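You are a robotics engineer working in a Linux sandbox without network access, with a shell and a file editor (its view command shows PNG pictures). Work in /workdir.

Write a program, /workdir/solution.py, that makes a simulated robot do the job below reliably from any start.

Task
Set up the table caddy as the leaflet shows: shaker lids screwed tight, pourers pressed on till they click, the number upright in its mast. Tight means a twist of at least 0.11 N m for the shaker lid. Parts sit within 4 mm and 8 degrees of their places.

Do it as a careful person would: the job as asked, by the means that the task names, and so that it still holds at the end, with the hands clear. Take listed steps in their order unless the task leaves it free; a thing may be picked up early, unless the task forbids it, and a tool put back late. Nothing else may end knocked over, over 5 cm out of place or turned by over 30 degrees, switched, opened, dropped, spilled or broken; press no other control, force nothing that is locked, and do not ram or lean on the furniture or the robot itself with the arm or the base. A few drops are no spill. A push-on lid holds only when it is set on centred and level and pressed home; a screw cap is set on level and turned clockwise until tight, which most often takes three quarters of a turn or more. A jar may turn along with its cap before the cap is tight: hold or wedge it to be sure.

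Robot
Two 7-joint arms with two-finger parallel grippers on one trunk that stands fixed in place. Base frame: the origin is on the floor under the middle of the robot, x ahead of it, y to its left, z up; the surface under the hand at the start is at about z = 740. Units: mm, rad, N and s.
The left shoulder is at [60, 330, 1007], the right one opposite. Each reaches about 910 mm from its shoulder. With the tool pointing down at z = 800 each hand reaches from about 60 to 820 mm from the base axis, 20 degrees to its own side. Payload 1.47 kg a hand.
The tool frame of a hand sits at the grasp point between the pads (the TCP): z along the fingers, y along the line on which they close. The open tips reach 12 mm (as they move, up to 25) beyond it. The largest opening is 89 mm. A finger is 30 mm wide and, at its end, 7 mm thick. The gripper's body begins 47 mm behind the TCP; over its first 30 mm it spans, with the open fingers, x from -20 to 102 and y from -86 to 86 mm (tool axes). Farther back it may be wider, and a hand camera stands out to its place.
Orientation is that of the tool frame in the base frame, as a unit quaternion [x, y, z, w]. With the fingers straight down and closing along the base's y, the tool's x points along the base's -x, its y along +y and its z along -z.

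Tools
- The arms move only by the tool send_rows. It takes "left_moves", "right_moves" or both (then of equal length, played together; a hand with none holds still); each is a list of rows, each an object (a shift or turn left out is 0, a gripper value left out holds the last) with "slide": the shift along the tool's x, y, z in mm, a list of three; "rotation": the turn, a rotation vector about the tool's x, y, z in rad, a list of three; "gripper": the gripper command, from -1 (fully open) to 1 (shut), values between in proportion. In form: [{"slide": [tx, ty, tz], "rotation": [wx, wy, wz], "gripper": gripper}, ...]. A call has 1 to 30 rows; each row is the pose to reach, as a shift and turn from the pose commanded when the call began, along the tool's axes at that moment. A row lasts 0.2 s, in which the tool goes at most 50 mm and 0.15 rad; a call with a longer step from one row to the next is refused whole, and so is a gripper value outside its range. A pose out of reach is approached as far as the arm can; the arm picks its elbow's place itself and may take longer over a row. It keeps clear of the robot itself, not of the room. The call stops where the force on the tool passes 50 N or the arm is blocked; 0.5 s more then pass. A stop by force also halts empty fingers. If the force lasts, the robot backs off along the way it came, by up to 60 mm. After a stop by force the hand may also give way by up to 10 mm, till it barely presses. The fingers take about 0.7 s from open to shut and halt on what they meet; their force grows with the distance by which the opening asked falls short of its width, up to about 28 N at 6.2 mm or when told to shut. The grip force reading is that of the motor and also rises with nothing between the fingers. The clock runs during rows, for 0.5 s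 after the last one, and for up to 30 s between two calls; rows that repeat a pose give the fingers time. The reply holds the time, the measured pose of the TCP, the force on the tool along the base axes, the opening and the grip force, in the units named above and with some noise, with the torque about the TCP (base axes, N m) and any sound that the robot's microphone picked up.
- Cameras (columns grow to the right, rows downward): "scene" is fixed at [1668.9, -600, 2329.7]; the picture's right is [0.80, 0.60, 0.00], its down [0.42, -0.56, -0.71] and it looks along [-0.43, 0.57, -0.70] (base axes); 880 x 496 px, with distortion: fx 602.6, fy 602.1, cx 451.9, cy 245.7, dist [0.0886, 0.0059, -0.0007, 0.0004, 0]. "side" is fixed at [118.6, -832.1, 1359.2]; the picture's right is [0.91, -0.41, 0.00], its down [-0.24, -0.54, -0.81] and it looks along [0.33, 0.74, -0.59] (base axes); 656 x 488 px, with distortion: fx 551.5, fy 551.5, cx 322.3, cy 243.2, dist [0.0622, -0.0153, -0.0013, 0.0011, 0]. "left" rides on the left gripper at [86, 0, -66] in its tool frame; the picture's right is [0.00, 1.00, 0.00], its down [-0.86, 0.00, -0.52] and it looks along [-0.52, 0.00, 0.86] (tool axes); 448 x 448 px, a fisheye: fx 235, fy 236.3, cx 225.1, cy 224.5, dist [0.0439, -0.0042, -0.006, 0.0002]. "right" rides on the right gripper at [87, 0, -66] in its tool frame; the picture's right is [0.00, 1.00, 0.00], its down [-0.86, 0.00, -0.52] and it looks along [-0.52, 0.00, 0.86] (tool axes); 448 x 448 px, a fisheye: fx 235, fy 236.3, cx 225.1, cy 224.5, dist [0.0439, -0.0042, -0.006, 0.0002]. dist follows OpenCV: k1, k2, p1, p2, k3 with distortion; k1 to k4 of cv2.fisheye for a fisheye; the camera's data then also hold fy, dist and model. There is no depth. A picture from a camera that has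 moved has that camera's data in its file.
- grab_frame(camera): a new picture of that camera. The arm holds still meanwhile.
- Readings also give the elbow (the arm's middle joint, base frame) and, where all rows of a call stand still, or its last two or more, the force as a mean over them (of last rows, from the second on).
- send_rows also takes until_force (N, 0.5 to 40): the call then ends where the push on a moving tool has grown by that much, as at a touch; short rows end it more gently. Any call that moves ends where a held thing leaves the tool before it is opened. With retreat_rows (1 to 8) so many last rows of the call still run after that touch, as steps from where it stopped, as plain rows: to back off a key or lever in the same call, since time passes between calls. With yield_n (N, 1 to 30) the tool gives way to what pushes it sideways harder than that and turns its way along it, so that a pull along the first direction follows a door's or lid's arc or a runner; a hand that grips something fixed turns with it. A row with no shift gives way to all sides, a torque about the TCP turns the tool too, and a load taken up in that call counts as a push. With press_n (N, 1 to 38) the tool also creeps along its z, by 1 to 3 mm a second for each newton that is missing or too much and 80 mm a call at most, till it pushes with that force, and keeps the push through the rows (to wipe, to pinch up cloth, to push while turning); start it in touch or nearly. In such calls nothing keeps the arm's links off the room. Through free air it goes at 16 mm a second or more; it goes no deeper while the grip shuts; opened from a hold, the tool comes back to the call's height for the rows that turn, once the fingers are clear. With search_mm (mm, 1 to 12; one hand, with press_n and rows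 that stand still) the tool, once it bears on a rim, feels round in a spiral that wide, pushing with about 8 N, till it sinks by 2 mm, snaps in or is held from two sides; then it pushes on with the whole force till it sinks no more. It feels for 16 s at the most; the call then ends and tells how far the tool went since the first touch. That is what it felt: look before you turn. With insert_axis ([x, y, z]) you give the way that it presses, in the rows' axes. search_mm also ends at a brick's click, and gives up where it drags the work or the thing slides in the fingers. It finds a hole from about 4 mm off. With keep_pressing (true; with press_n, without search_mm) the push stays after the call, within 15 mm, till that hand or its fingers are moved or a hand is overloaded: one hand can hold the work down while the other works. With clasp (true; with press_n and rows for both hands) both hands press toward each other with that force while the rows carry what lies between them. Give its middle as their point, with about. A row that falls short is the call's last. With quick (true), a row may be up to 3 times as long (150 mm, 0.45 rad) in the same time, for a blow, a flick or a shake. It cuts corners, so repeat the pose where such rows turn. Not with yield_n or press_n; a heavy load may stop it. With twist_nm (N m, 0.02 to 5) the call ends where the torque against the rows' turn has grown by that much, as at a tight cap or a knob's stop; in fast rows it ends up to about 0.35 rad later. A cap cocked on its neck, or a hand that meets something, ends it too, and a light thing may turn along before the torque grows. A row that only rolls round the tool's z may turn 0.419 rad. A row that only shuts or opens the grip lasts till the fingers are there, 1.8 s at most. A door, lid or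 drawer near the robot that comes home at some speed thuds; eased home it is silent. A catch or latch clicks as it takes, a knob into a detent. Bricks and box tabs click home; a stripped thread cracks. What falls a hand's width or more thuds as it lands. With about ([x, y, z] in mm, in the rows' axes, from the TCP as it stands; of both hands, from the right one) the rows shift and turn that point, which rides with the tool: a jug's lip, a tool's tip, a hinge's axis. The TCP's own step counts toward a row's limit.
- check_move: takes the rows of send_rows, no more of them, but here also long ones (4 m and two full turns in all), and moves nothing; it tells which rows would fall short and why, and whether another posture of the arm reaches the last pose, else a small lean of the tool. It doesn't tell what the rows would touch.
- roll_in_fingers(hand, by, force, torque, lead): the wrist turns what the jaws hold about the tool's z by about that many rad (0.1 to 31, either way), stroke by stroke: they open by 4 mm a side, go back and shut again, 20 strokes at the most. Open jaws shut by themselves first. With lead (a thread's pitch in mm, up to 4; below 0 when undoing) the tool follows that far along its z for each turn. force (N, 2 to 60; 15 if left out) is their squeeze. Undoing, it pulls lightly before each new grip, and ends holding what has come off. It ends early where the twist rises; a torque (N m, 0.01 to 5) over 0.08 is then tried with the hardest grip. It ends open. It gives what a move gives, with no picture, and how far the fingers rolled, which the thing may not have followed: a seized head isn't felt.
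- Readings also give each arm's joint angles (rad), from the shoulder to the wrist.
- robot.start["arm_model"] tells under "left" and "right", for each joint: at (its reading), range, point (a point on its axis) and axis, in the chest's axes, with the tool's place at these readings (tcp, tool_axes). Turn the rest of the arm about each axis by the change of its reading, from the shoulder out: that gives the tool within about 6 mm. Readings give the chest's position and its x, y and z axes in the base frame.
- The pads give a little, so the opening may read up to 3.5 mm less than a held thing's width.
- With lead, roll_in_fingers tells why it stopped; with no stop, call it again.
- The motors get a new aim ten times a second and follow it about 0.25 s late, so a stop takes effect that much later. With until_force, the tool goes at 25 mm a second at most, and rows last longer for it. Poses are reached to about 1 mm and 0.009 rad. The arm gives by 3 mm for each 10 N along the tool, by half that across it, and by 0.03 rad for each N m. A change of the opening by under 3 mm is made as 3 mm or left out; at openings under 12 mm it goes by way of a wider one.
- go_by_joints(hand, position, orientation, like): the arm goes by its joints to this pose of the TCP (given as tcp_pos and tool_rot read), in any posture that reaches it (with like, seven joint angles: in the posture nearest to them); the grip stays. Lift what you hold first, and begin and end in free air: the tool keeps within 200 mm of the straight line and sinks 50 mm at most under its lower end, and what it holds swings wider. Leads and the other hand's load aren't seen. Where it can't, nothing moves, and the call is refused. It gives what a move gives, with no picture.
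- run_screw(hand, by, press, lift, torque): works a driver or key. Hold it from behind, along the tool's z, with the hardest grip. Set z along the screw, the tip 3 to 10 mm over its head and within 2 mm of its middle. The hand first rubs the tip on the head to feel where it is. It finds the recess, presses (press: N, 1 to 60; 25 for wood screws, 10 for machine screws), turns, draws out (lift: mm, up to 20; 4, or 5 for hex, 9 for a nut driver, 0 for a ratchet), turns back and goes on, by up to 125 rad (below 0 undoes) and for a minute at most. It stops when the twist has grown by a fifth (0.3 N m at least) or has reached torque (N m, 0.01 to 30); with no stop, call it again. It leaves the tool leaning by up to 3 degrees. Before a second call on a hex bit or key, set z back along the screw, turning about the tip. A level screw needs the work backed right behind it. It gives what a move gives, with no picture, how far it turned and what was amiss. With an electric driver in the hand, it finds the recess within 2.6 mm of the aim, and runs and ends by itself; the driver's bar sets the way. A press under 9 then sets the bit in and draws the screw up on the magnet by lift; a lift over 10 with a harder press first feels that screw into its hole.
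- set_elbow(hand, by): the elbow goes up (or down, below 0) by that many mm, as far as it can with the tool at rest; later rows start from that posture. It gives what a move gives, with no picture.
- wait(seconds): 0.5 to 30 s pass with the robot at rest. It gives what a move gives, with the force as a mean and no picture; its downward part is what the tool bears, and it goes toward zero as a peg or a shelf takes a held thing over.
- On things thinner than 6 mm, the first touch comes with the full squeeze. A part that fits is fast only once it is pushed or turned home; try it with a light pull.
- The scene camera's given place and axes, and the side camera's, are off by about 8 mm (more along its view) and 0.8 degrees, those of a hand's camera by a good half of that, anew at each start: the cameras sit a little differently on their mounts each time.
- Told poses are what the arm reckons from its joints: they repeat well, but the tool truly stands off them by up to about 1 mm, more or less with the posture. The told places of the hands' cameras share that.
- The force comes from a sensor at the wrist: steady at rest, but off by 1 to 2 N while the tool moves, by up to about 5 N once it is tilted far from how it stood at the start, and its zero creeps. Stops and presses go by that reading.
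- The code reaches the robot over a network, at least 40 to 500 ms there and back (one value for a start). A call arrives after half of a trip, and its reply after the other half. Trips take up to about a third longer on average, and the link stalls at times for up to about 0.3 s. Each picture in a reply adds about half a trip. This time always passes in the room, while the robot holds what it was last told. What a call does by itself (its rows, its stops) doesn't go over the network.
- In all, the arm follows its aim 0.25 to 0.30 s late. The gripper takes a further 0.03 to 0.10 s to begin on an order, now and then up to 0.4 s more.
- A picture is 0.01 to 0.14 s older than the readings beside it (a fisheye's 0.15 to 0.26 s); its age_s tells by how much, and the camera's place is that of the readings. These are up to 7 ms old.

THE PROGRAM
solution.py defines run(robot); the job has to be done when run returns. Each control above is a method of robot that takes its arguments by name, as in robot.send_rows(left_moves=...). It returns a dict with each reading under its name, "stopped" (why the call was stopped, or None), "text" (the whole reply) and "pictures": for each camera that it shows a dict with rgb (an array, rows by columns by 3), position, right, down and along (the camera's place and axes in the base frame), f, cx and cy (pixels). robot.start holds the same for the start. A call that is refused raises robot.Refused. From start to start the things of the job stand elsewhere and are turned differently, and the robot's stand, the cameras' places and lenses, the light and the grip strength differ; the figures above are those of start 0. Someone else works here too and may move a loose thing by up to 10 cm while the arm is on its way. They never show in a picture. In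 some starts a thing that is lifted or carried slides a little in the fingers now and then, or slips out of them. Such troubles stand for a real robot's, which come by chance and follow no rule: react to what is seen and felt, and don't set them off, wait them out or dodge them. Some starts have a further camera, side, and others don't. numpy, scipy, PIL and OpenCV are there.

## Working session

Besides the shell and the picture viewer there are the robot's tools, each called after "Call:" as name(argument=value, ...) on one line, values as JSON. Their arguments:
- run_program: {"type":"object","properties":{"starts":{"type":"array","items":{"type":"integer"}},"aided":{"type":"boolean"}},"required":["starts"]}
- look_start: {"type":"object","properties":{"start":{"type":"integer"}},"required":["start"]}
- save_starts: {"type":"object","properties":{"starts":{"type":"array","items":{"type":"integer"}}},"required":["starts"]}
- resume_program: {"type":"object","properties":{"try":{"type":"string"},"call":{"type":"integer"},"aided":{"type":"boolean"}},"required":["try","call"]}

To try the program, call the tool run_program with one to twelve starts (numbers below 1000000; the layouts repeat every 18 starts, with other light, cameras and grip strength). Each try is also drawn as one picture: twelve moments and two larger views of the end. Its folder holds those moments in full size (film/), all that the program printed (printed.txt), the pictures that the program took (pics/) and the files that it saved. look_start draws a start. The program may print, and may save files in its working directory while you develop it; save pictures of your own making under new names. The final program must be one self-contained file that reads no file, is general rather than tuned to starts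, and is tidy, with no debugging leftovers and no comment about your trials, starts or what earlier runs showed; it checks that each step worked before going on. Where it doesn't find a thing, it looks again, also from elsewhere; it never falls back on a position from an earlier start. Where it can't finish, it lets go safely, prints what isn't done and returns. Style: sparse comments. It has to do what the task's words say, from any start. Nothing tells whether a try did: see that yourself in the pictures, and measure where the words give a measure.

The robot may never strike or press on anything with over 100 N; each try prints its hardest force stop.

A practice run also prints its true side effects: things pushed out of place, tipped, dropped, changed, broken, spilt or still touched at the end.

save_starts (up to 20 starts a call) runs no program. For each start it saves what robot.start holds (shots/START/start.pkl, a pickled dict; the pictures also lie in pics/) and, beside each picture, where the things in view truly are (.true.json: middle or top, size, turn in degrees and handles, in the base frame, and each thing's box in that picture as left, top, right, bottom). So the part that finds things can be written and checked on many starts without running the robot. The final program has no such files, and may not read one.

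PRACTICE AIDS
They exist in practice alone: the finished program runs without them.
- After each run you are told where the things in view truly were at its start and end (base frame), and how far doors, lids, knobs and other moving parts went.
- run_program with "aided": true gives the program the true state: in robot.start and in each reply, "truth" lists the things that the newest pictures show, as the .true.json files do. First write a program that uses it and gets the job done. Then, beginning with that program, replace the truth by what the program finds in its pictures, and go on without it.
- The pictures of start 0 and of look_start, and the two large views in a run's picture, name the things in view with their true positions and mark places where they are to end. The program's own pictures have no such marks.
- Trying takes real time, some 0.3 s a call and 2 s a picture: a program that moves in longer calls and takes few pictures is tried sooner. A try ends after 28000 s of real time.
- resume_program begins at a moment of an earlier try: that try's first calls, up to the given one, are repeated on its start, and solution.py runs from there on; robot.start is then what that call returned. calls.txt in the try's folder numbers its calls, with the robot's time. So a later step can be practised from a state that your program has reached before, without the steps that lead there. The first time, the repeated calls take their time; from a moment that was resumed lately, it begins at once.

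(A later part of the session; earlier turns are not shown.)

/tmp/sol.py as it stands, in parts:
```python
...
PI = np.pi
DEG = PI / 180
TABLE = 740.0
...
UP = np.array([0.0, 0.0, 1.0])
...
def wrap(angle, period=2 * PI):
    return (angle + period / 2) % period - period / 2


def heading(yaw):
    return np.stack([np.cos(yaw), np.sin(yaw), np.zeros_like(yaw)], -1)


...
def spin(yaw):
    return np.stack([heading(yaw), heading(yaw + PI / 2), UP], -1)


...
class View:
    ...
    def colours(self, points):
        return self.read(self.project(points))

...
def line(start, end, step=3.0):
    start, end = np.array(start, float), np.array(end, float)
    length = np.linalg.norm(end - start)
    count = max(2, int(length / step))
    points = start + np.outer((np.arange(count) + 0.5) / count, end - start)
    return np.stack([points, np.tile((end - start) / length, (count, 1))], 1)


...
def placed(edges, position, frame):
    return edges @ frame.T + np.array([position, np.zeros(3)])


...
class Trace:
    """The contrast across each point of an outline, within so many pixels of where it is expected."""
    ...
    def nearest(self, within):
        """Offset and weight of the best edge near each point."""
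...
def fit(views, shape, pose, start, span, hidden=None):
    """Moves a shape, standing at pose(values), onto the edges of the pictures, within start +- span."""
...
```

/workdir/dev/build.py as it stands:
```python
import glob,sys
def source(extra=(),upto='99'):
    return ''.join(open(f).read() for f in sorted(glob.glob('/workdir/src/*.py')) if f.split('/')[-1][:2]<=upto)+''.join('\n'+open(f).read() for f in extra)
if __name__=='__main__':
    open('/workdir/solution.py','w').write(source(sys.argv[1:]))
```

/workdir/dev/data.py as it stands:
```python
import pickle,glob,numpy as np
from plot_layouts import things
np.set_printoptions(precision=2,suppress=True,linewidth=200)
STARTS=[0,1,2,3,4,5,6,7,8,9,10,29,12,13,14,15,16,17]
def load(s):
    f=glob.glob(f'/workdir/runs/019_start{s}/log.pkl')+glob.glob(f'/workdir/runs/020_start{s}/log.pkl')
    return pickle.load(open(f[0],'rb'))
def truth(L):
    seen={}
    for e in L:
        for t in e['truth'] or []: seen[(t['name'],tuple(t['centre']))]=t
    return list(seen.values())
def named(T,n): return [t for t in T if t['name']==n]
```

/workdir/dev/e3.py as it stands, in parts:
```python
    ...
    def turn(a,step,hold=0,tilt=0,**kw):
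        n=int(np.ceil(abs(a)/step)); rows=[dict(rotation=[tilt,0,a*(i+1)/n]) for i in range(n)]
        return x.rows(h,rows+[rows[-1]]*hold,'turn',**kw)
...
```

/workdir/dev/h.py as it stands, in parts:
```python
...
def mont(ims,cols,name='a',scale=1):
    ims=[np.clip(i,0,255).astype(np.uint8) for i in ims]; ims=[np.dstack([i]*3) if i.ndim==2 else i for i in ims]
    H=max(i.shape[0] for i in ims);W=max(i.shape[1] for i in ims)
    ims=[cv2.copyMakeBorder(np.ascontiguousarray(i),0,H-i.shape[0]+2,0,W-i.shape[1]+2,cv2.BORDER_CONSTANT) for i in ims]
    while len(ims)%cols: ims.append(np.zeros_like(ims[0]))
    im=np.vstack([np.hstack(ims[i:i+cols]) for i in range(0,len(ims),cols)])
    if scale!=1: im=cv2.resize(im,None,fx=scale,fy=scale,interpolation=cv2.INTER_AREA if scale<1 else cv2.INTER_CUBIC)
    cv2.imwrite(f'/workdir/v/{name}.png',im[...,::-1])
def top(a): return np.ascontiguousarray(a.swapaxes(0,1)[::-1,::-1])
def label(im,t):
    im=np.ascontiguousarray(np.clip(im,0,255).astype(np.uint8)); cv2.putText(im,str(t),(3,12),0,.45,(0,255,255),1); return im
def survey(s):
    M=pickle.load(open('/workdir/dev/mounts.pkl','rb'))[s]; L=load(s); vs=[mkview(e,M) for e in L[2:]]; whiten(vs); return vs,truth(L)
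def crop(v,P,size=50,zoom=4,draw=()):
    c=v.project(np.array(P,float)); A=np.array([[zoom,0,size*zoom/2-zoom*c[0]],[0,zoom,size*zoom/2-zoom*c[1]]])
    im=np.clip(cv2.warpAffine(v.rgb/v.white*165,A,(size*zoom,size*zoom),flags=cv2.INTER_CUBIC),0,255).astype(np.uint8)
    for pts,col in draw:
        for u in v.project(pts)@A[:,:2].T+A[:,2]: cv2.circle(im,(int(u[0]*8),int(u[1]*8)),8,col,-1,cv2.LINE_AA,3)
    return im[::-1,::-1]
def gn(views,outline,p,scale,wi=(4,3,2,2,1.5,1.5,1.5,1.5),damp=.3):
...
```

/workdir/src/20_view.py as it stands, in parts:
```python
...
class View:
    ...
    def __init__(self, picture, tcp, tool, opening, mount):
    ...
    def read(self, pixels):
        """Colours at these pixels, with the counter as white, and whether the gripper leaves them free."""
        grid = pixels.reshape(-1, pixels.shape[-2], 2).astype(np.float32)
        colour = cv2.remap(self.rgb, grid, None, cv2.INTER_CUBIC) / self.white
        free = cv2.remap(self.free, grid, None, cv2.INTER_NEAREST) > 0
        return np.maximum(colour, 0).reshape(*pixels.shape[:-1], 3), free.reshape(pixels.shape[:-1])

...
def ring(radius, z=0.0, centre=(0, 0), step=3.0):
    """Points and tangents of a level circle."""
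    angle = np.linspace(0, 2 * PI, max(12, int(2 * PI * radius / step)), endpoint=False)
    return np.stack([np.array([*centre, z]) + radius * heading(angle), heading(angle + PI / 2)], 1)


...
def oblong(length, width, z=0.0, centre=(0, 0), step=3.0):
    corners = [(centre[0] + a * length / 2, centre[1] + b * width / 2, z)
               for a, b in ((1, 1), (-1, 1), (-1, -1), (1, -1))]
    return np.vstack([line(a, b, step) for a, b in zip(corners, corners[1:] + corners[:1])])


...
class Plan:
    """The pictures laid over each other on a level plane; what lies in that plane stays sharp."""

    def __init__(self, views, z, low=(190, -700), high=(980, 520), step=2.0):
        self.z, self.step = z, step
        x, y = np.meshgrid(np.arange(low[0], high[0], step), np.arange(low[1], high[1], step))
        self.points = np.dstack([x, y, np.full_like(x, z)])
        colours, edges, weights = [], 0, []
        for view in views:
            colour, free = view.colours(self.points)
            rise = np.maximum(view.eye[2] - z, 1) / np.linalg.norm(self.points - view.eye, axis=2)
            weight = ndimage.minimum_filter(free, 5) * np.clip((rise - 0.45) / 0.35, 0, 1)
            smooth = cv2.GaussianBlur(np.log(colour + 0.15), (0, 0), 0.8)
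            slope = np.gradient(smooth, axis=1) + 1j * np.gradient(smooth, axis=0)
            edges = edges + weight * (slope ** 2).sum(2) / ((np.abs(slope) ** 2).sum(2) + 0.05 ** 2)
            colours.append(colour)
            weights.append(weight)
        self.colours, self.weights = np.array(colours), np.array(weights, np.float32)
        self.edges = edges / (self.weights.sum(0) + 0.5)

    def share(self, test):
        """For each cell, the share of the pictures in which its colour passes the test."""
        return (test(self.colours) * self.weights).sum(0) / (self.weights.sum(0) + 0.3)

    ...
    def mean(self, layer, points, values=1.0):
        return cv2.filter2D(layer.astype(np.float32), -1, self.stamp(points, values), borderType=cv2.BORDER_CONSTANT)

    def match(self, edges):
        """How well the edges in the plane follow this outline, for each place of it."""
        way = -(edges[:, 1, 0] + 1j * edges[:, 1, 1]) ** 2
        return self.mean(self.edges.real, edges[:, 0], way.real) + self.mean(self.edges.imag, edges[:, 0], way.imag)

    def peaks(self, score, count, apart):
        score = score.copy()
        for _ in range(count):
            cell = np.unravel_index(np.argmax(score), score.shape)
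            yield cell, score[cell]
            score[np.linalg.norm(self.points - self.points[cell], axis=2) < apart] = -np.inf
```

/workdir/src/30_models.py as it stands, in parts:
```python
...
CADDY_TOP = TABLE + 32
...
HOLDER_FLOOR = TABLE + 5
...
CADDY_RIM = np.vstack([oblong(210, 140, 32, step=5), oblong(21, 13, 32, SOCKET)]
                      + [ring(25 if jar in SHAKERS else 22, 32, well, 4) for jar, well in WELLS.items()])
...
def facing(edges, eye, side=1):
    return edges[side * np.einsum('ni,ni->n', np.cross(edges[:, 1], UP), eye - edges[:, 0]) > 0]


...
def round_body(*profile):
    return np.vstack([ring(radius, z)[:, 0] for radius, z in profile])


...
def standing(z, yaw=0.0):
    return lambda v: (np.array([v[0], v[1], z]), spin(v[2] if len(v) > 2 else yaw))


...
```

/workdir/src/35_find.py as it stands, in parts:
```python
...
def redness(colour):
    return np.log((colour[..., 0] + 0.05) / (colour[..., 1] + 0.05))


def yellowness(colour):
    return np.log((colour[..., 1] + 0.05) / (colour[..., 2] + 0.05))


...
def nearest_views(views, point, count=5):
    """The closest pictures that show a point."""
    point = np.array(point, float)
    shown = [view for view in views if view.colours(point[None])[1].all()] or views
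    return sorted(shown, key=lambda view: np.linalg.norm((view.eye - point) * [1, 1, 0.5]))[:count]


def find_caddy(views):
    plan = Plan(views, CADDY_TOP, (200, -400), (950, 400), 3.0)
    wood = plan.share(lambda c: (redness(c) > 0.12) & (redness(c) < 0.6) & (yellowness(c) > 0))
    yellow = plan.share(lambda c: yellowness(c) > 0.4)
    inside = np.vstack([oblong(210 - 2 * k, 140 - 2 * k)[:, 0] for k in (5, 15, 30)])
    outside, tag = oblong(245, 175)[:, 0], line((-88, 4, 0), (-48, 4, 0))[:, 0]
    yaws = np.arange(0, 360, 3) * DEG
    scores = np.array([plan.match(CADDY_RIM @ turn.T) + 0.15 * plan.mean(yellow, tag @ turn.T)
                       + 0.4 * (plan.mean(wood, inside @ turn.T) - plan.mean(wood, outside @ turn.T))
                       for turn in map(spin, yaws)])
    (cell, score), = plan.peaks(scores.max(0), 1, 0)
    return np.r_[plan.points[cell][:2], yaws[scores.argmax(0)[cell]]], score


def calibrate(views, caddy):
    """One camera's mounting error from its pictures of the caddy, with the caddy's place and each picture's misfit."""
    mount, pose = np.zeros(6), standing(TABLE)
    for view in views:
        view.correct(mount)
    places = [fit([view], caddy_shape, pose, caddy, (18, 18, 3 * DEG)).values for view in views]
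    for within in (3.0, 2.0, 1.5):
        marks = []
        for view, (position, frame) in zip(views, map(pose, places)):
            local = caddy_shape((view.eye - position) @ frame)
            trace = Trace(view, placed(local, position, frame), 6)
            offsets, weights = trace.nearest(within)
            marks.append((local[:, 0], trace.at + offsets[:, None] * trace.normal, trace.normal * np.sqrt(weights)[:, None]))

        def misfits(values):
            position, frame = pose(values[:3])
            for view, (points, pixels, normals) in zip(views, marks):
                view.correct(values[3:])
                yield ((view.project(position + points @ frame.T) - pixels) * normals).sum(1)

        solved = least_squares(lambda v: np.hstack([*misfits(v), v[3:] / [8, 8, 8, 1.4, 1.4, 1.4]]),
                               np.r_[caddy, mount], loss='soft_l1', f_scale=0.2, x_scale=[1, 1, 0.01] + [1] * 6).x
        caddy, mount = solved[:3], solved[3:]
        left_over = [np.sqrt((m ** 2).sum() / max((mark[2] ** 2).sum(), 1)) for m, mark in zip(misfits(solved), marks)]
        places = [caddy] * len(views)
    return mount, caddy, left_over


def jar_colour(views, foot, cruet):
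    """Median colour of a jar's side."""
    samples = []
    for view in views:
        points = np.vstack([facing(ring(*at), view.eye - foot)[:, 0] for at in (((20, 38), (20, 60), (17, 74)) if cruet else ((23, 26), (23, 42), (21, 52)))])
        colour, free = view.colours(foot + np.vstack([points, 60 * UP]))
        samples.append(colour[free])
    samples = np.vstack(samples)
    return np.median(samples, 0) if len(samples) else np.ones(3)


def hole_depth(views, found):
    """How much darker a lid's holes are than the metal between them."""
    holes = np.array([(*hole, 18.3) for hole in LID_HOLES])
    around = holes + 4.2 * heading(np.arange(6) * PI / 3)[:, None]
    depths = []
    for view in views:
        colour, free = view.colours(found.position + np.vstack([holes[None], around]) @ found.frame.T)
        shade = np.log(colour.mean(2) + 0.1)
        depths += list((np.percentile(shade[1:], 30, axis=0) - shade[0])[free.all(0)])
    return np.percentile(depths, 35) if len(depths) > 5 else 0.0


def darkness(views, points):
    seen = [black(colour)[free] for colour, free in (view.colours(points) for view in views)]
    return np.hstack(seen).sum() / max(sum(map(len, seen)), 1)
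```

```bash
cd /workdir/dev && python3 - <<'E'
from h import *
for n in ('pump knob','spout head','portion collar','guide bush'):
    A=np.array([t['centre']+t['size'] for s in STARTS for t in named(truth(load(s)),n)]); print(n,len(A),A.min(0),A.max(0))
ims=[]
def face(p): return np.array([[-210,p[3],0],[210,p[3],0],[210,p[4],265],[-210,p[4],265]])
for s in (3,4,15,0):
    vs,T=survey(s); t=named(T,'caddy leaflet')[0]; c=np.r_[t['centre'][:2],740.]; y=np.radians(t['yaw'])
    def ol(p,v):
        C=face(p); e=placed(np.vstack([line(C[i],C[(i+1)%4],10 if i!=1 and i!=3 else 1e3/30*np.linalg.norm(C[1]-C[2])/1e3-1e-6) for i in range(4)]),np.r_[p[:2],740],spin(p[2])); return e,np.ones(len(e),bool)
    best=[]
    for b in np.arange(20,100,4):
        e,_=ol([*c[:2],y,-96,b],vs[0]); best.append((sum(Trace(v,e,4).nearest(2)[1].sum() for v in vs),b))
    b=max(best)[1]; p,r=gn(vs,lambda q,v:ol([*c[:2],*q],v),[y,-96,b],[.01,1,1]); print(s,p,r)
    if s==3: ims+=[crop(v,v.eye+v.frame[:,2],448,1,[(ol([*c[:2],*p],v)[0][:,0],(255,0,255))]) for v in (vs[0],vs[4],vs[5])]
mont(ims,3)
ims=[]
for s in STARTS:
    vs,T=survey(s); t=named(T,'caddy leaflet')[0]; c=np.r_[t['centre'][:2],740.]; F=spin(np.radians(t['yaw']))
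    u,w=np.meshgrid(np.linspace(-215,215,260),np.linspace(1,0,190)); P=c+np.dstack([u,-96+w*(96+p[2]),265*w])@F.T
    cs=[v.colours(P) for v in vs]; W=np.array([f*1./np.linalg.norm(P-v.eye,axis=2)**8 for v,(a,f) in zip(vs,cs)]); im=(np.array([a for a,f in cs])*W[...,None]).sum(0)/(W.sum(0)[...,None]+1e-40)
    ims.append(label(im*150,s))
mont(ims,6,'b')
E
```

```text
pump knob 18 [440. 335. 751.  38.  38.  22.] [690. 435. 751.  38.  38.  22.]
spout head 13 [484. 405. 756.  28. 101.  32.] [684. 505. 756.  28. 101.  32.]
portion collar 35 [340. 380. 746.  24.  24.  12.] [590. 545. 746.  24.  24.  12.]
guide bush 1 [450. 520. 747.  40.  40.  15.] [450. 520. 747.  40.  40.  15.]Traceback (most recent call last):
  File "<stdin>", line 13, in <module>
  File "/workdir/dev/h.py", line 43, in gn
    e,seen=outline(p,v); t=Trace(v,e,seen,7); o,wt=t.nearest(w)
                           ~~~~~^^^^^^^^^^^^
  File "/tmp/sol.py", line 201, in __init__
    self.offsets = np.arange(-reach, reach + 0.1, self.STEP)
                             ^^^^^^
TypeError: The numpy boolean negative, the `-` operator, is not supported, use the `~` operator or the logical_not function instead.
```

```bash
cd /workdir/dev && sed -i 's/t=Trace(v,e,seen,7); o,wt=t.nearest(w)/t=Trace(v,e,7); o,wt=t.nearest(w); wt=wt*seen/' h.py && python3 - <<'E' && echo ok
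from h import *
ims=[]
def face(p): return np.array([[-210,p[3],0],[210,p[3],0],[210,p[4],265],[-210,p[4],265]])
for s in (3,4,15,0):
    vs,T=survey(s); t=named(T,'caddy leaflet')[0]; c=np.r_[t['centre'][:2],740.]; y=np.radians(t['yaw'])
    def ol(p,v):
        C=face(p); e=placed(np.vstack([line(C[i],C[(i+1)%4],np.linalg.norm(C[i]-C[(i+1)%4])/30.5) for i in range(4)]),np.r_[p[:2],740],spin(p[2])); return e,np.ones(len(e),bool)
    best=[]
    for b in np.arange(-20,100,4):
        e,_=ol([*c[:2],y,-96,b],vs[0]); best.append((sum(Trace(v,e,4).nearest(2)[1].sum() for v in vs),b))
    b=max(best)[1]; p,r=gn(vs,lambda q,v:ol([*c[:2],*q],v),[y,-96,b],[.01,1,1]); print(s,p,r)
    if s==3: ims+=[crop(v,v.eye+v.frame[:,2],448,1,[(ol([*c[:2],*p],v)[0][:,0],(255,0,255))]) for v in (vs[0],vs[4],vs[5])]
mont(ims,3)
ims=[]
for s in STARTS:
    vs,T=survey(s); t=named(T,'caddy leaflet')[0]; c=np.r_[t['centre'][:2],740.]; F=spin(np.radians(t['yaw']))
    u,w=np.meshgrid(np.linspace(-215,215,260),np.linspace(1,0,190)); P=c+np.dstack([u,-96+w*(96+p[2]),265*w])@F.T
    cs=[v.colours(P) for v in vs]; W=np.array([f*1./np.linalg.norm(P-v.eye,axis=2)**8 for v,(a,f) in zip(vs,cs)]); im=(np.array([a for a,f in cs])*W[...,None]).sum(0)/(W.sum(0)[...,None]+1e-40)
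    ims.append(label(im*150,s))
mont(ims,6,'b')
a=cv2.imread('/workdir/v/a.png');b=cv2.imread('/workdir/v/b.png');mont([a[...,::-1],b[...,::-1]],1)
E
```

```text
3 [ -1.58 -96.29  48.53] 0.5065183911224189
4 [ -1.53 -93.87  45.47] 0.46396864675455013
15 [ -1.59 -94.38  46.33] 0.4899983202400242
0 [ -1.54 -93.63  47.  ] 0.45917240964534406
ok
```

View /workdir/v/a.png

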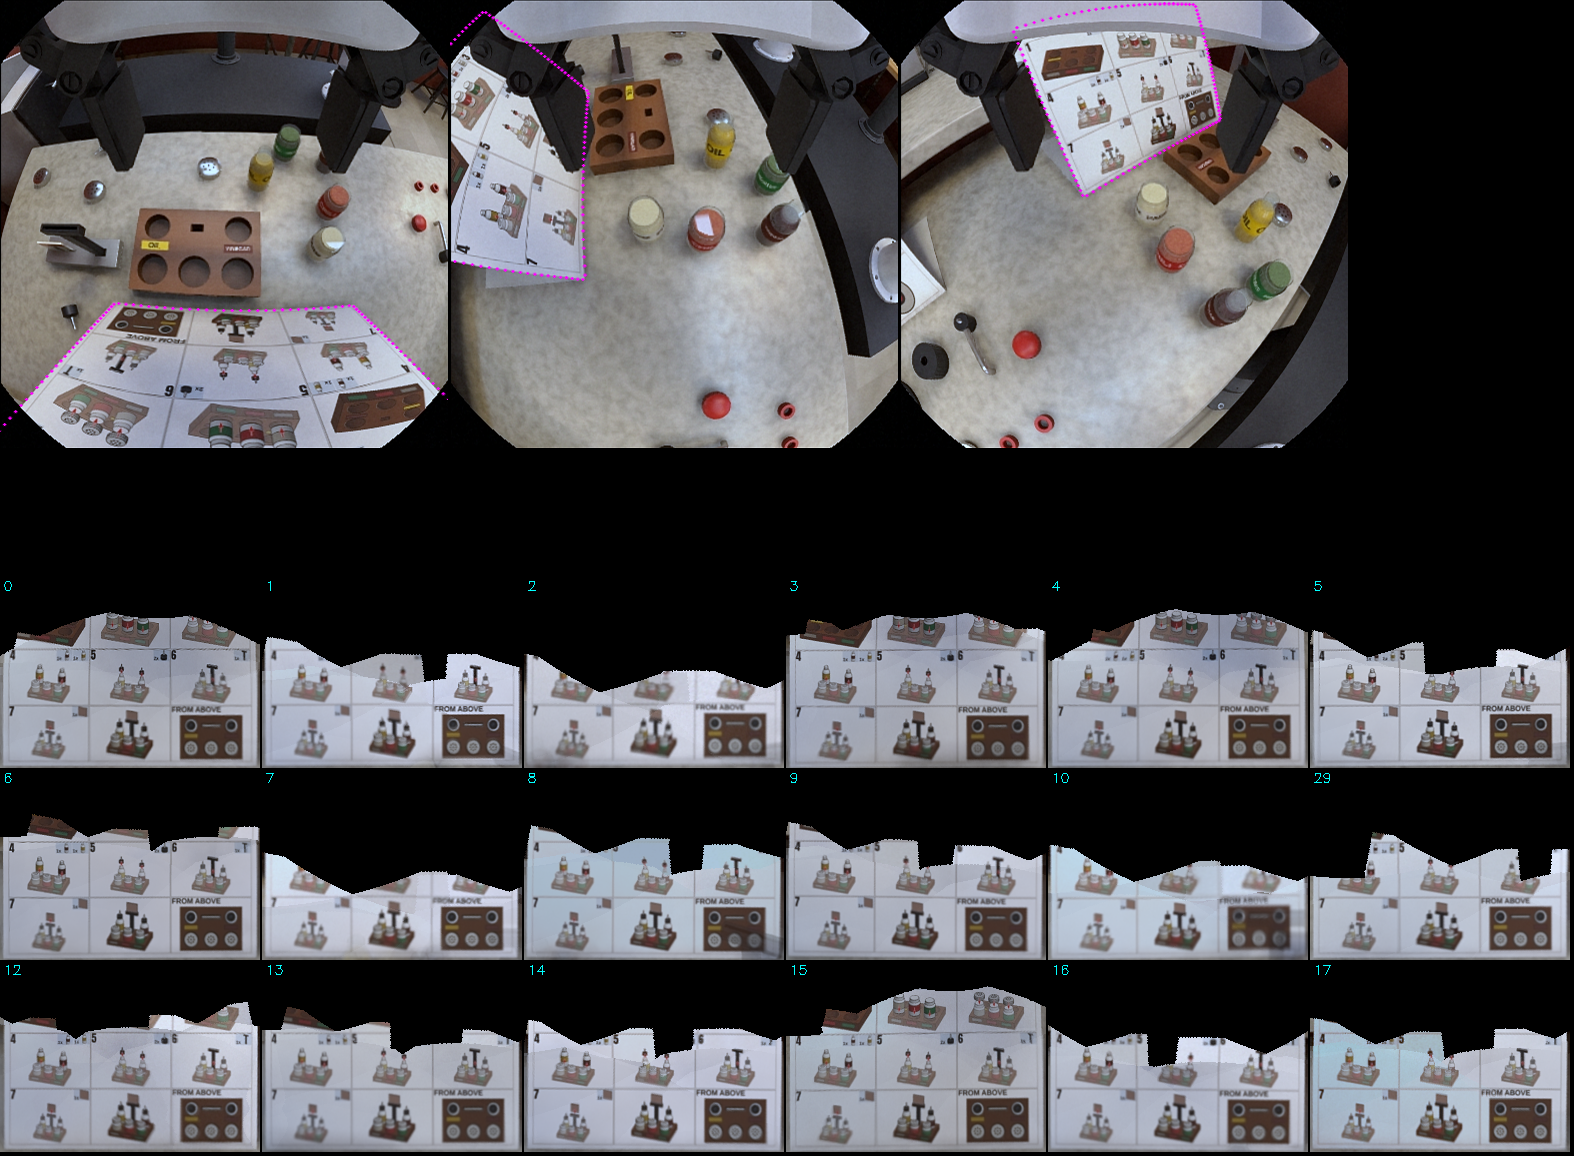

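```bash
cd /workdir && cat >> src/30_models.py <<'E'


def leaflet_shape(eye):
    return oblong(420, 300.7, step=8)[..., [0, 2, 1]] + [(0, 0, 150.3), (0, 0, 0)]


def leaning(values):
    """The leaflet's face: the middle of its lower edge and the way it runs."""
    return np.array([*values[:2], TABLE]), spin(values[2]) @ Rotation.from_rotvec([-28.2 * DEG, 0, 0]).as_matrix()


SHAPES = {'caddy': caddy_shape, 'shaker': shaker_shape, 'cruet': cruet_shape, 'lid': lid_shape, 'pourer': pourer_shape,
          'mast': mast_shape, 'card': card_shape, 'holder': holder_shape, 'leaflet': leaflet_shape}
# Upright prisms in a thing's own axes: half length, half width, corner radius, bottom, top.
SOLIDS = {'caddy': [(105, 70, 0, 0, 32)], 'shaker': [(24, 24, 24, 0, 57), (21, 21, 21, 57, 74)],
          'cruet': [(21, 21, 21, 0, 85), (13, 13, 13, 85, 107)], 'lid': [(23.5, 23.5, 23.5, 0, 18)],
          'pourer': [(15, 15, 15, 0, 19), (3, 3, 3, 19, 42)], 'mast': [(10, 6, 0, 0, 123), (34, 6, 0, 123, 141)],
          'card': [(30, 1.5, 0, 0, 62)], 'holder': [(80, 25, 0, 0, 22)], 'leaflet': [(210, 40, 0, -50, 301)]}


@dataclass(eq=False)
class Thing:
    name: str
    kind: str
    position: np.ndarray
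    frame: np.ndarray
    base: object = None

    @property
    def yaw(self):
        way = self.frame[:, 2 if abs(self.frame[2, 0]) > 0.7 else 0]
        return np.arctan2(way[1], way[0])

    def point(self, x=0.0, y=0.0, z=0.0):
        return self.position + self.frame @ [x, y, z]

    def distance(self, points):
        local = (points - self.point(y=40 if self.kind == 'leaflet' else 0)) @ self.frame
        x, y, z = np.abs(local[..., 0]), np.abs(local[..., 1]), local[..., 2]
        distances = [beyond(beyond(x - length + radius, y - width + radius) - radius, np.maximum(low - z, z - high))
                     for length, width, radius, low, high in SOLIDS[self.kind]]
        return np.min(distances, 0)


def beyond(a, b):
    return np.sqrt(np.maximum(a, 0) ** 2 + np.maximum(b, 0) ** 2) + np.minimum(np.maximum(a, b), 0)
E
python3 - <<'E'
s=open('/workdir/src/35_find.py').read()
cal=s[s.index('def calibrate'):s.index('def jar_colour')]
head=s[:s.index('def find_caddy')]
tail=s[s.index('def hole_depth'):]
new=head+'''def jar_name(views, foot, kind):
    """Tells a jar by the colour of its side."""
    bands = ((20, 38), (20, 60), (17, 74)) if kind == 'cruet' else ((23, 26), (23, 42), (21, 52))
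    samples = [np.ones((1, 3))]
    for view in views:
        side = [facing(ring(*band), view.eye - foot)[:, 0] for band in bands]
        colour, free = view.colours(foot + np.vstack(side + [70 * UP]))
        samples.append(colour[free])
    colour = np.median(np.vstack(samples), 0)
    red, yellow, light = redness(colour), yellowness(colour), colour.mean()
    if kind == 'cruet':
        return 'oil' if yellow > 0.35 and red > 0 else 'vinegar' if red > 0.08 and light < 0.47 else None
    return 'chili' if red > 0.27 else 'herbs' if red < -0.06 else 'cheese' if light > 0.5 and yellow < 0.3 else None


'''+tail+'''

def fit_lid(views, pose, start, span, hidden=None):
    """Fits a lid whose turn is the last of the values; the score includes the darkness of its holes."""
    fits = [fit(views, lid_shape, pose, [*start, turn * DEG], [*span, 8 * DEG], hidden) for turn in (-15, 0, 15)]
    return max((replace(f, score=f.score + np.clip(hole_depth(views, f) - 0.15, -0.3, 0.15)) for f in fits), key=score_of)


def fit_pourer(views, place, span, hidden=None):
    fits = [fit(views, pourer_shape, lying, [*place, turn * PI / 4], (span, span, PI / 8), hidden) for turn in range(8)]
    best = fit(views, pourer_shape, lying, max(fits, key=score_of).values, (2, 2, 6 * DEG), hidden)
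    dark = darkness(views, best.position + ring(7, 8)[:, 0] @ best.frame.T)
    return replace(best, score=best.score + min(dark - 0.6, 0))


def score_of(found):
    return found.score


def best_turn(plan, yaws, score, count=1):
    scores = np.array([score(spin(yaw)) for yaw in yaws])
    return [np.r_[plan.points[cell][:2], yaws[scores[:, cell[0], cell[1]].argmax()]]
            for cell, _ in plan.peaks(scores.max(0), count, 40)]


def find_caddy(views, area):
    plan = Plan(views, CADDY_TOP, *area, 3.0)
    wood = plan.share(lambda c: (redness(c) > 0.12) & (redness(c) < 0.6) & (yellowness(c) > 0))
    yellow = plan.share(lambda c: yellowness(c) > 0.4)
    inside = np.vstack([oblong(210 - 2 * k, 140 - 2 * k)[:, 0] for k in (5, 15, 30)])
    outside, tag = oblong(245, 175)[:, 0], line((-88, 4, 0), (-48, 4, 0))[:, 0]
    return best_turn(plan, np.arange(0, 360, 3) * DEG, lambda turn: (
        plan.match(CADDY_RIM @ turn.T) + 0.15 * plan.mean(yellow, tag @ turn.T)
        + 0.4 * (plan.mean(wood, inside @ turn.T) - plan.mean(wood, outside @ turn.T))))[0]


def find_holder(views, area, with_mast):
    """The holder's x axis runs from the mast to the card."""
    rim, card, head = (Plan(views, TABLE + z, *area) for z in (22, 67, 146))
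    dark = head.share(black) * with_mast
    bar, around = oblong(60, 6, centre=(-45, 0))[:, 0], oblong(96, 40, centre=(-45, 0))[:, 0]
    places = best_turn(rim, np.arange(0, 360, 4) * DEG, lambda turn: (
        rim.match(oblong(160, 50) @ turn.T) + 0.5 * card.match(oblong(60, 3, centre=(40, 0)) @ turn.T)
        + 0.5 * (head.mean(dark, bar @ turn.T) - head.mean(dark, around @ turn.T))))
    return fit(nearest_views(views, [*places[0][:2], TABLE]), holder_shape, standing(TABLE), places[0], (6, 6, 4 * DEG))


def find_leaflet(views, area):
    plan = Plan(views, TABLE, *area, 4.0)
    paper = plan.share(lambda c: (yellowness(c) < -0.05) & (c.mean(-1) > 0.55))
    edge, behind, before = (line((-200, y, 0), (200, y, 0)) for y in (0, 20, -20))
    ends = np.vstack([line((x, 10, 0), (x, 40, 0))[:, 0] for x in (-225, 225)])
    places = best_turn(plan, np.arange(-120, -59, 2) * DEG, lambda turn: (
        plan.match(edge @ turn.T) + plan.mean(paper, behind[:, 0] @ turn.T) - plan.mean(paper, before[:, 0] @ turn.T)
        - 0.2 * plan.mean(paper, ends @ turn.T)), 3)
    return max((fit(views, leaflet_shape, leaning, place, (8, 30, 2 * DEG)) for place in places), key=score_of)


def find_loose(views, area, kind, taken):
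    """Jars, lids or pourers on the counter as (name, fit), best first; taken tells which places other things fill."""
    plan = Plan(views, TABLE + (66.4 if kind in ('shaker', 'cruet') else 15), *area)
    if kind == 'cruet':
        score = (plan.match(ring(21.1)) + Plan(views, TABLE + 83, *area).match(ring(12.4))) / 2
    elif kind == 'pourer':
        light = plan.share(lambda c: c.mean(-1) > 0.5)
        score = plan.mean(plan.share(black), round_body((2, 0), (5, 0), (8, 0))) + plan.mean(light, ring(28)[:, 0]) - 1
    else:
        score = plan.match(ring(18.3 if kind == 'shaker' else 22.7))
    found = []
    for cell, strength in plan.peaks(np.where(taken(plan.points), -1, score), 7, 30):
        place, name = plan.points[cell][:2], kind
        near = nearest_views(views, plan.points[cell], 4)
        if kind == 'lid':
            best = fit_lid(near[:3], standing(TABLE), place, (4, 4))
        elif kind == 'pourer':
            best = fit_pourer(near, place, 5)
        else:
            best = fit(near, SHAPES[kind], standing(TABLE), place, (6, 6))
            name = jar_name(near, best.position, kind)
        found.append((name, replace(best, score=0.7 * best.score + 0.3 * strength)))
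    return sorted(found, key=lambda entry: -entry[1].score)


'''+cal.rstrip()+'\n'
open('/workdir/src/35_find.py','w').write(new)
s=open('/workdir/src/20_view.py').read()
s=s.replace("def __init__(self, views, z, low=(190, -700), high=(980, 520), step=2.0):","def __init__(self, views, z, low, high, step=2.0):")
open('/workdir/src/20_view.py','w').write(s)
E
cd dev && cat > t_all.py <<'E'
from h import *
AREA=((190,-700),(980,480))
for s in (list(map(int,sys.argv[1:])) or STARTS):
    vs,T=survey(s); t0=time.time(); o=f'{s:2d}'
    def err(n,xy):
        return min(np.linalg.norm(xy-np.array(t['centre'][:2])) for t in named(T,n))
    c=fit(vs,caddy_shape,standing(TABLE),find_caddy(vs,AREA),(6,6,3*DEG)); o+=' cad %.1f/%.2f'%(err('table caddy',c.values[:2]),c.score)
    h=find_holder(vs,AREA,True); ht=named(T,'number holder')[0]; o+=' hold %.1f %.1f°/%.2f'%(err('number holder',h.values[:2]),np.degrees(wrap(h.values[2]-np.radians(ht['yaw']))),h.score)
    for n,k,d in(('number mast','mast',-45),('table number card','card',40)):
        p=h.position+d*h.frame[:,0]; f=fit(nearest_views(vs,p+[0,0,60],4),SHAPES[k],standing(HOLDER_FLOOR),[*p[:2],h.values[2]],(5,5,4*DEG)); o+=' %s %.1f/%.2f'%(k,err(n,f.values[:2]),f.score)
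    l=find_leaflet(vs,((480,-400),(1000,450))); o+=' leaf %.0f/%.2f'%(err('caddy leaflet',l.values[:2]+95*heading(l.values[2]+PI/2)[:2]),l.score)
    things=[Thing('','caddy',c.position,c.frame),Thing('','holder',h.position,h.frame),Thing('','leaflet',l.position,l.frame)]
    taken=lambda P:np.min([t.distance(P*[1,1,0]+[0,0,750]) for t in things],0)<8
    for k,n in(('shaker',3),('cruet',2),('lid',3),('pourer',2)):
        F=[x for x in find_loose(vs,AREA,k,taken) if x[0]]; o+=' | '
        for nm,f in F[:n]:
            tn={'herbs':'herb shaker','lid':'shaker lid','pourer':'pourer'}.get(nm,nm+' '+k); e=err(tn,(f.position+(21*f.frame[:,2] if k=='pourer' else 0))[:2]); o+='%s%.2f '%('' if e<3 else f'!!{nm}{e:.0f}:',f.score); things.append(Thing(nm,k,f.position,f.frame))
        o+='(%.2f)'%(F[n][1].score if len(F)>n else 0)
    print(o,'%.0fs'%(time.time()-t0),flush=True)
E
export OMP_NUM_THREADS=1 OPENBLAS_NUM_THREADS=1; python3 t_all.py 0 1 2 3 4 5 6 7 8 > /tmp/a.txt & (sleep 2; python3 t_all.py 9 10 29 12 13 14 15 16 17 > /tmp/b.txt); wait; cat /tmp/a.txt /tmp/b.txt
```

```text
 0 cad 0.4/0.78 hold 1.5 -0.1°/0.57 mast 1.4/0.68 card 0.3/0.58 leaf 2/0.58 | 0.63 0.62 0.58 (0.44) | 0.62 0.59 (0.00) | 0.73 0.70 0.69 (0.24) | 0.71 0.66 (0.29) 21s
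 1 cad 1.2/0.74 hold 0.5 -0.4°/0.57 mast 0.5/0.69 card 0.4/0.63 leaf 3/0.57 | 0.63 0.54 0.50 (0.23) | 0.57 0.52 (0.00) | 0.74 0.71 0.52 (0.24) | 0.76 0.68 (0.33) 19s
 2 cad 0.7/0.66 hold 2.1 -0.6°/0.44 mast 2.1/0.59 card 2.8/0.51 leaf 4/0.47 | 0.58 0.56 0.47 (0.24) | 0.50 0.41 (0.00) | 0.63 0.52 0.52 (0.20) | 0.69 0.68 (0.29) 20s
 3 cad 0.7/0.76 hold 2.0 -0.1°/0.60 mast 1.6/0.62 card 2.1/0.51 leaf 1/0.63 | 0.68 0.65 0.63 (0.31) | 0.64 0.57 (0.00) | 0.73 0.64 0.60 (0.25) | 0.76 0.75 (0.33) 20s
 4 cad 0.9/0.74 hold 0.4 -0.3°/0.60 mast 0.6/0.65 card 0.9/0.55 leaf 1/0.60 | 0.66 0.60 0.49 (0.24) | 0.54 0.52 (0.00) | 0.71 0.71 0.68 (0.24) | 0.75 0.70 (0.30) 20s
 5 cad 0.6/0.78 hold 0.8 0.2°/0.56 mast 0.4/0.70 card 0.9/0.63 leaf 1/0.63 | 0.63 0.60 0.59 (0.28) | 0.59 0.56 (0.00) | 0.75 0.73 0.71 (0.26) | 0.73 0.66 (0.34) 19s
 6 cad 0.9/0.79 hold 1.1 0.0°/0.58 mast 0.5/0.67 card 0.3/0.59 leaf 1/0.65 | 0.66 0.59 0.58 (0.25) | 0.61 0.54 (0.00) | 0.73 0.72 0.68 (0.23) | 0.68 0.52 (0.31) 20s
 7 cad 0.3/0.71 hold 1.5 0.3°/0.50 mast 1.1/0.64 card 1.3/0.62 leaf 3/0.60 | 0.58 0.56 0.46 (0.37) | 0.51 0.38 (0.00) | 0.76 0.72 0.67 (0.24) | 0.77 0.65 (0.25) 20s
 8 cad 0.8/0.78 hold 0.6 0.0°/0.59 mast 0.4/0.70 card 0.9/0.61 leaf 1/0.64 | 0.65 0.57 0.51 (0.21) | 0.54 0.50 (0.00) | 0.73 0.73 0.68 (0.23) | 0.77 0.75 (0.30) 20s
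 9 cad 1.4/0.75 hold 1.2 0.3°/0.60 mast 1.5/0.60 card 0.6/0.56 leaf 2/0.64 | 0.67 0.59 0.53 (0.39) | 0.57 0.41 (0.00) | 0.72 0.69 0.66 (0.24) | 0.76 0.71 (0.28) 21s
10 cad 0.6/0.69 hold 1.6 0.3°/0.40 mast 1.6/0.43 card 3.3/0.47 leaf 2/0.54 | 0.58 0.57 0.47 (0.34) | 0.60 0.44 (0.00) | 0.46 0.44 0.34 (0.23) | 0.60 0.48 (0.27) 19s
29 cad 0.4/0.73 hold 0.9 -0.4°/0.52 mast 0.2/0.55 card 0.9/0.48 leaf 2/0.65 | 0.62 0.54 0.51 (0.25) | 0.65 0.49 (0.00) | 0.61 0.61 0.52 (0.23) | 0.69 0.68 (0.22) 20s
12 cad 0.6/0.71 hold 0.8 0.3°/0.56 mast 0.8/0.66 card 2.6/0.50 leaf 2/0.61 | 0.59 0.56 0.55 (0.24) | 0.62 0.54 (0.00) | 0.73 0.73 0.72 (0.24) | 0.76 0.75 (0.61) 20s
13 cad 1.2/0.73 hold 0.6 -0.4°/0.57 mast 0.9/0.61 card 2.0/0.56 leaf 1/0.64 | 0.59 0.52 0.52 (0.25) | 0.49 0.41 (0.00) | 0.71 0.63 0.53 (0.24) | 0.76 0.63 (0.29) 20s
14 cad 1.3/0.69 hold 1.1 -0.3°/0.61 mast 0.6/0.65 card 1.3/0.55 leaf 2/0.64 | 0.66 0.58 0.53 (0.35) | 0.56 0.53 (0.00) | 0.74 0.67 0.63 (0.26) | 0.71 0.70 (0.28) 20s
15 cad 0.2/0.78 hold 0.2 -0.3°/0.56 mast 0.3/0.63 card 0.5/0.58 leaf 1/0.57 | 0.63 0.60 0.51 (0.33) | 0.62 0.45 (0.00) | 0.76 0.71 0.69 (0.24) | 0.76 0.62 (0.40) 19s
16 cad 0.5/0.75 hold 0.7 -0.5°/0.49 mast 0.7/0.67 card 0.6/0.59 leaf 1/0.60 | 0.66 0.63 0.46 (0.27) | 0.51 0.39 (0.00) | 0.71 0.69 0.68 (0.23) | 0.72 0.69 (0.59) 20s
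17 cad 1.0/0.77 hold 0.8 -0.6°/0.52 mast 0.7/0.66 card 0.2/0.59 leaf 2/0.62 | 0.70 0.65 0.59 (0.37) | 0.55 0.51 (0.00) | 0.71 0.70 0.70 (0.24) | 0.77 0.69 (0.60) 20s
```

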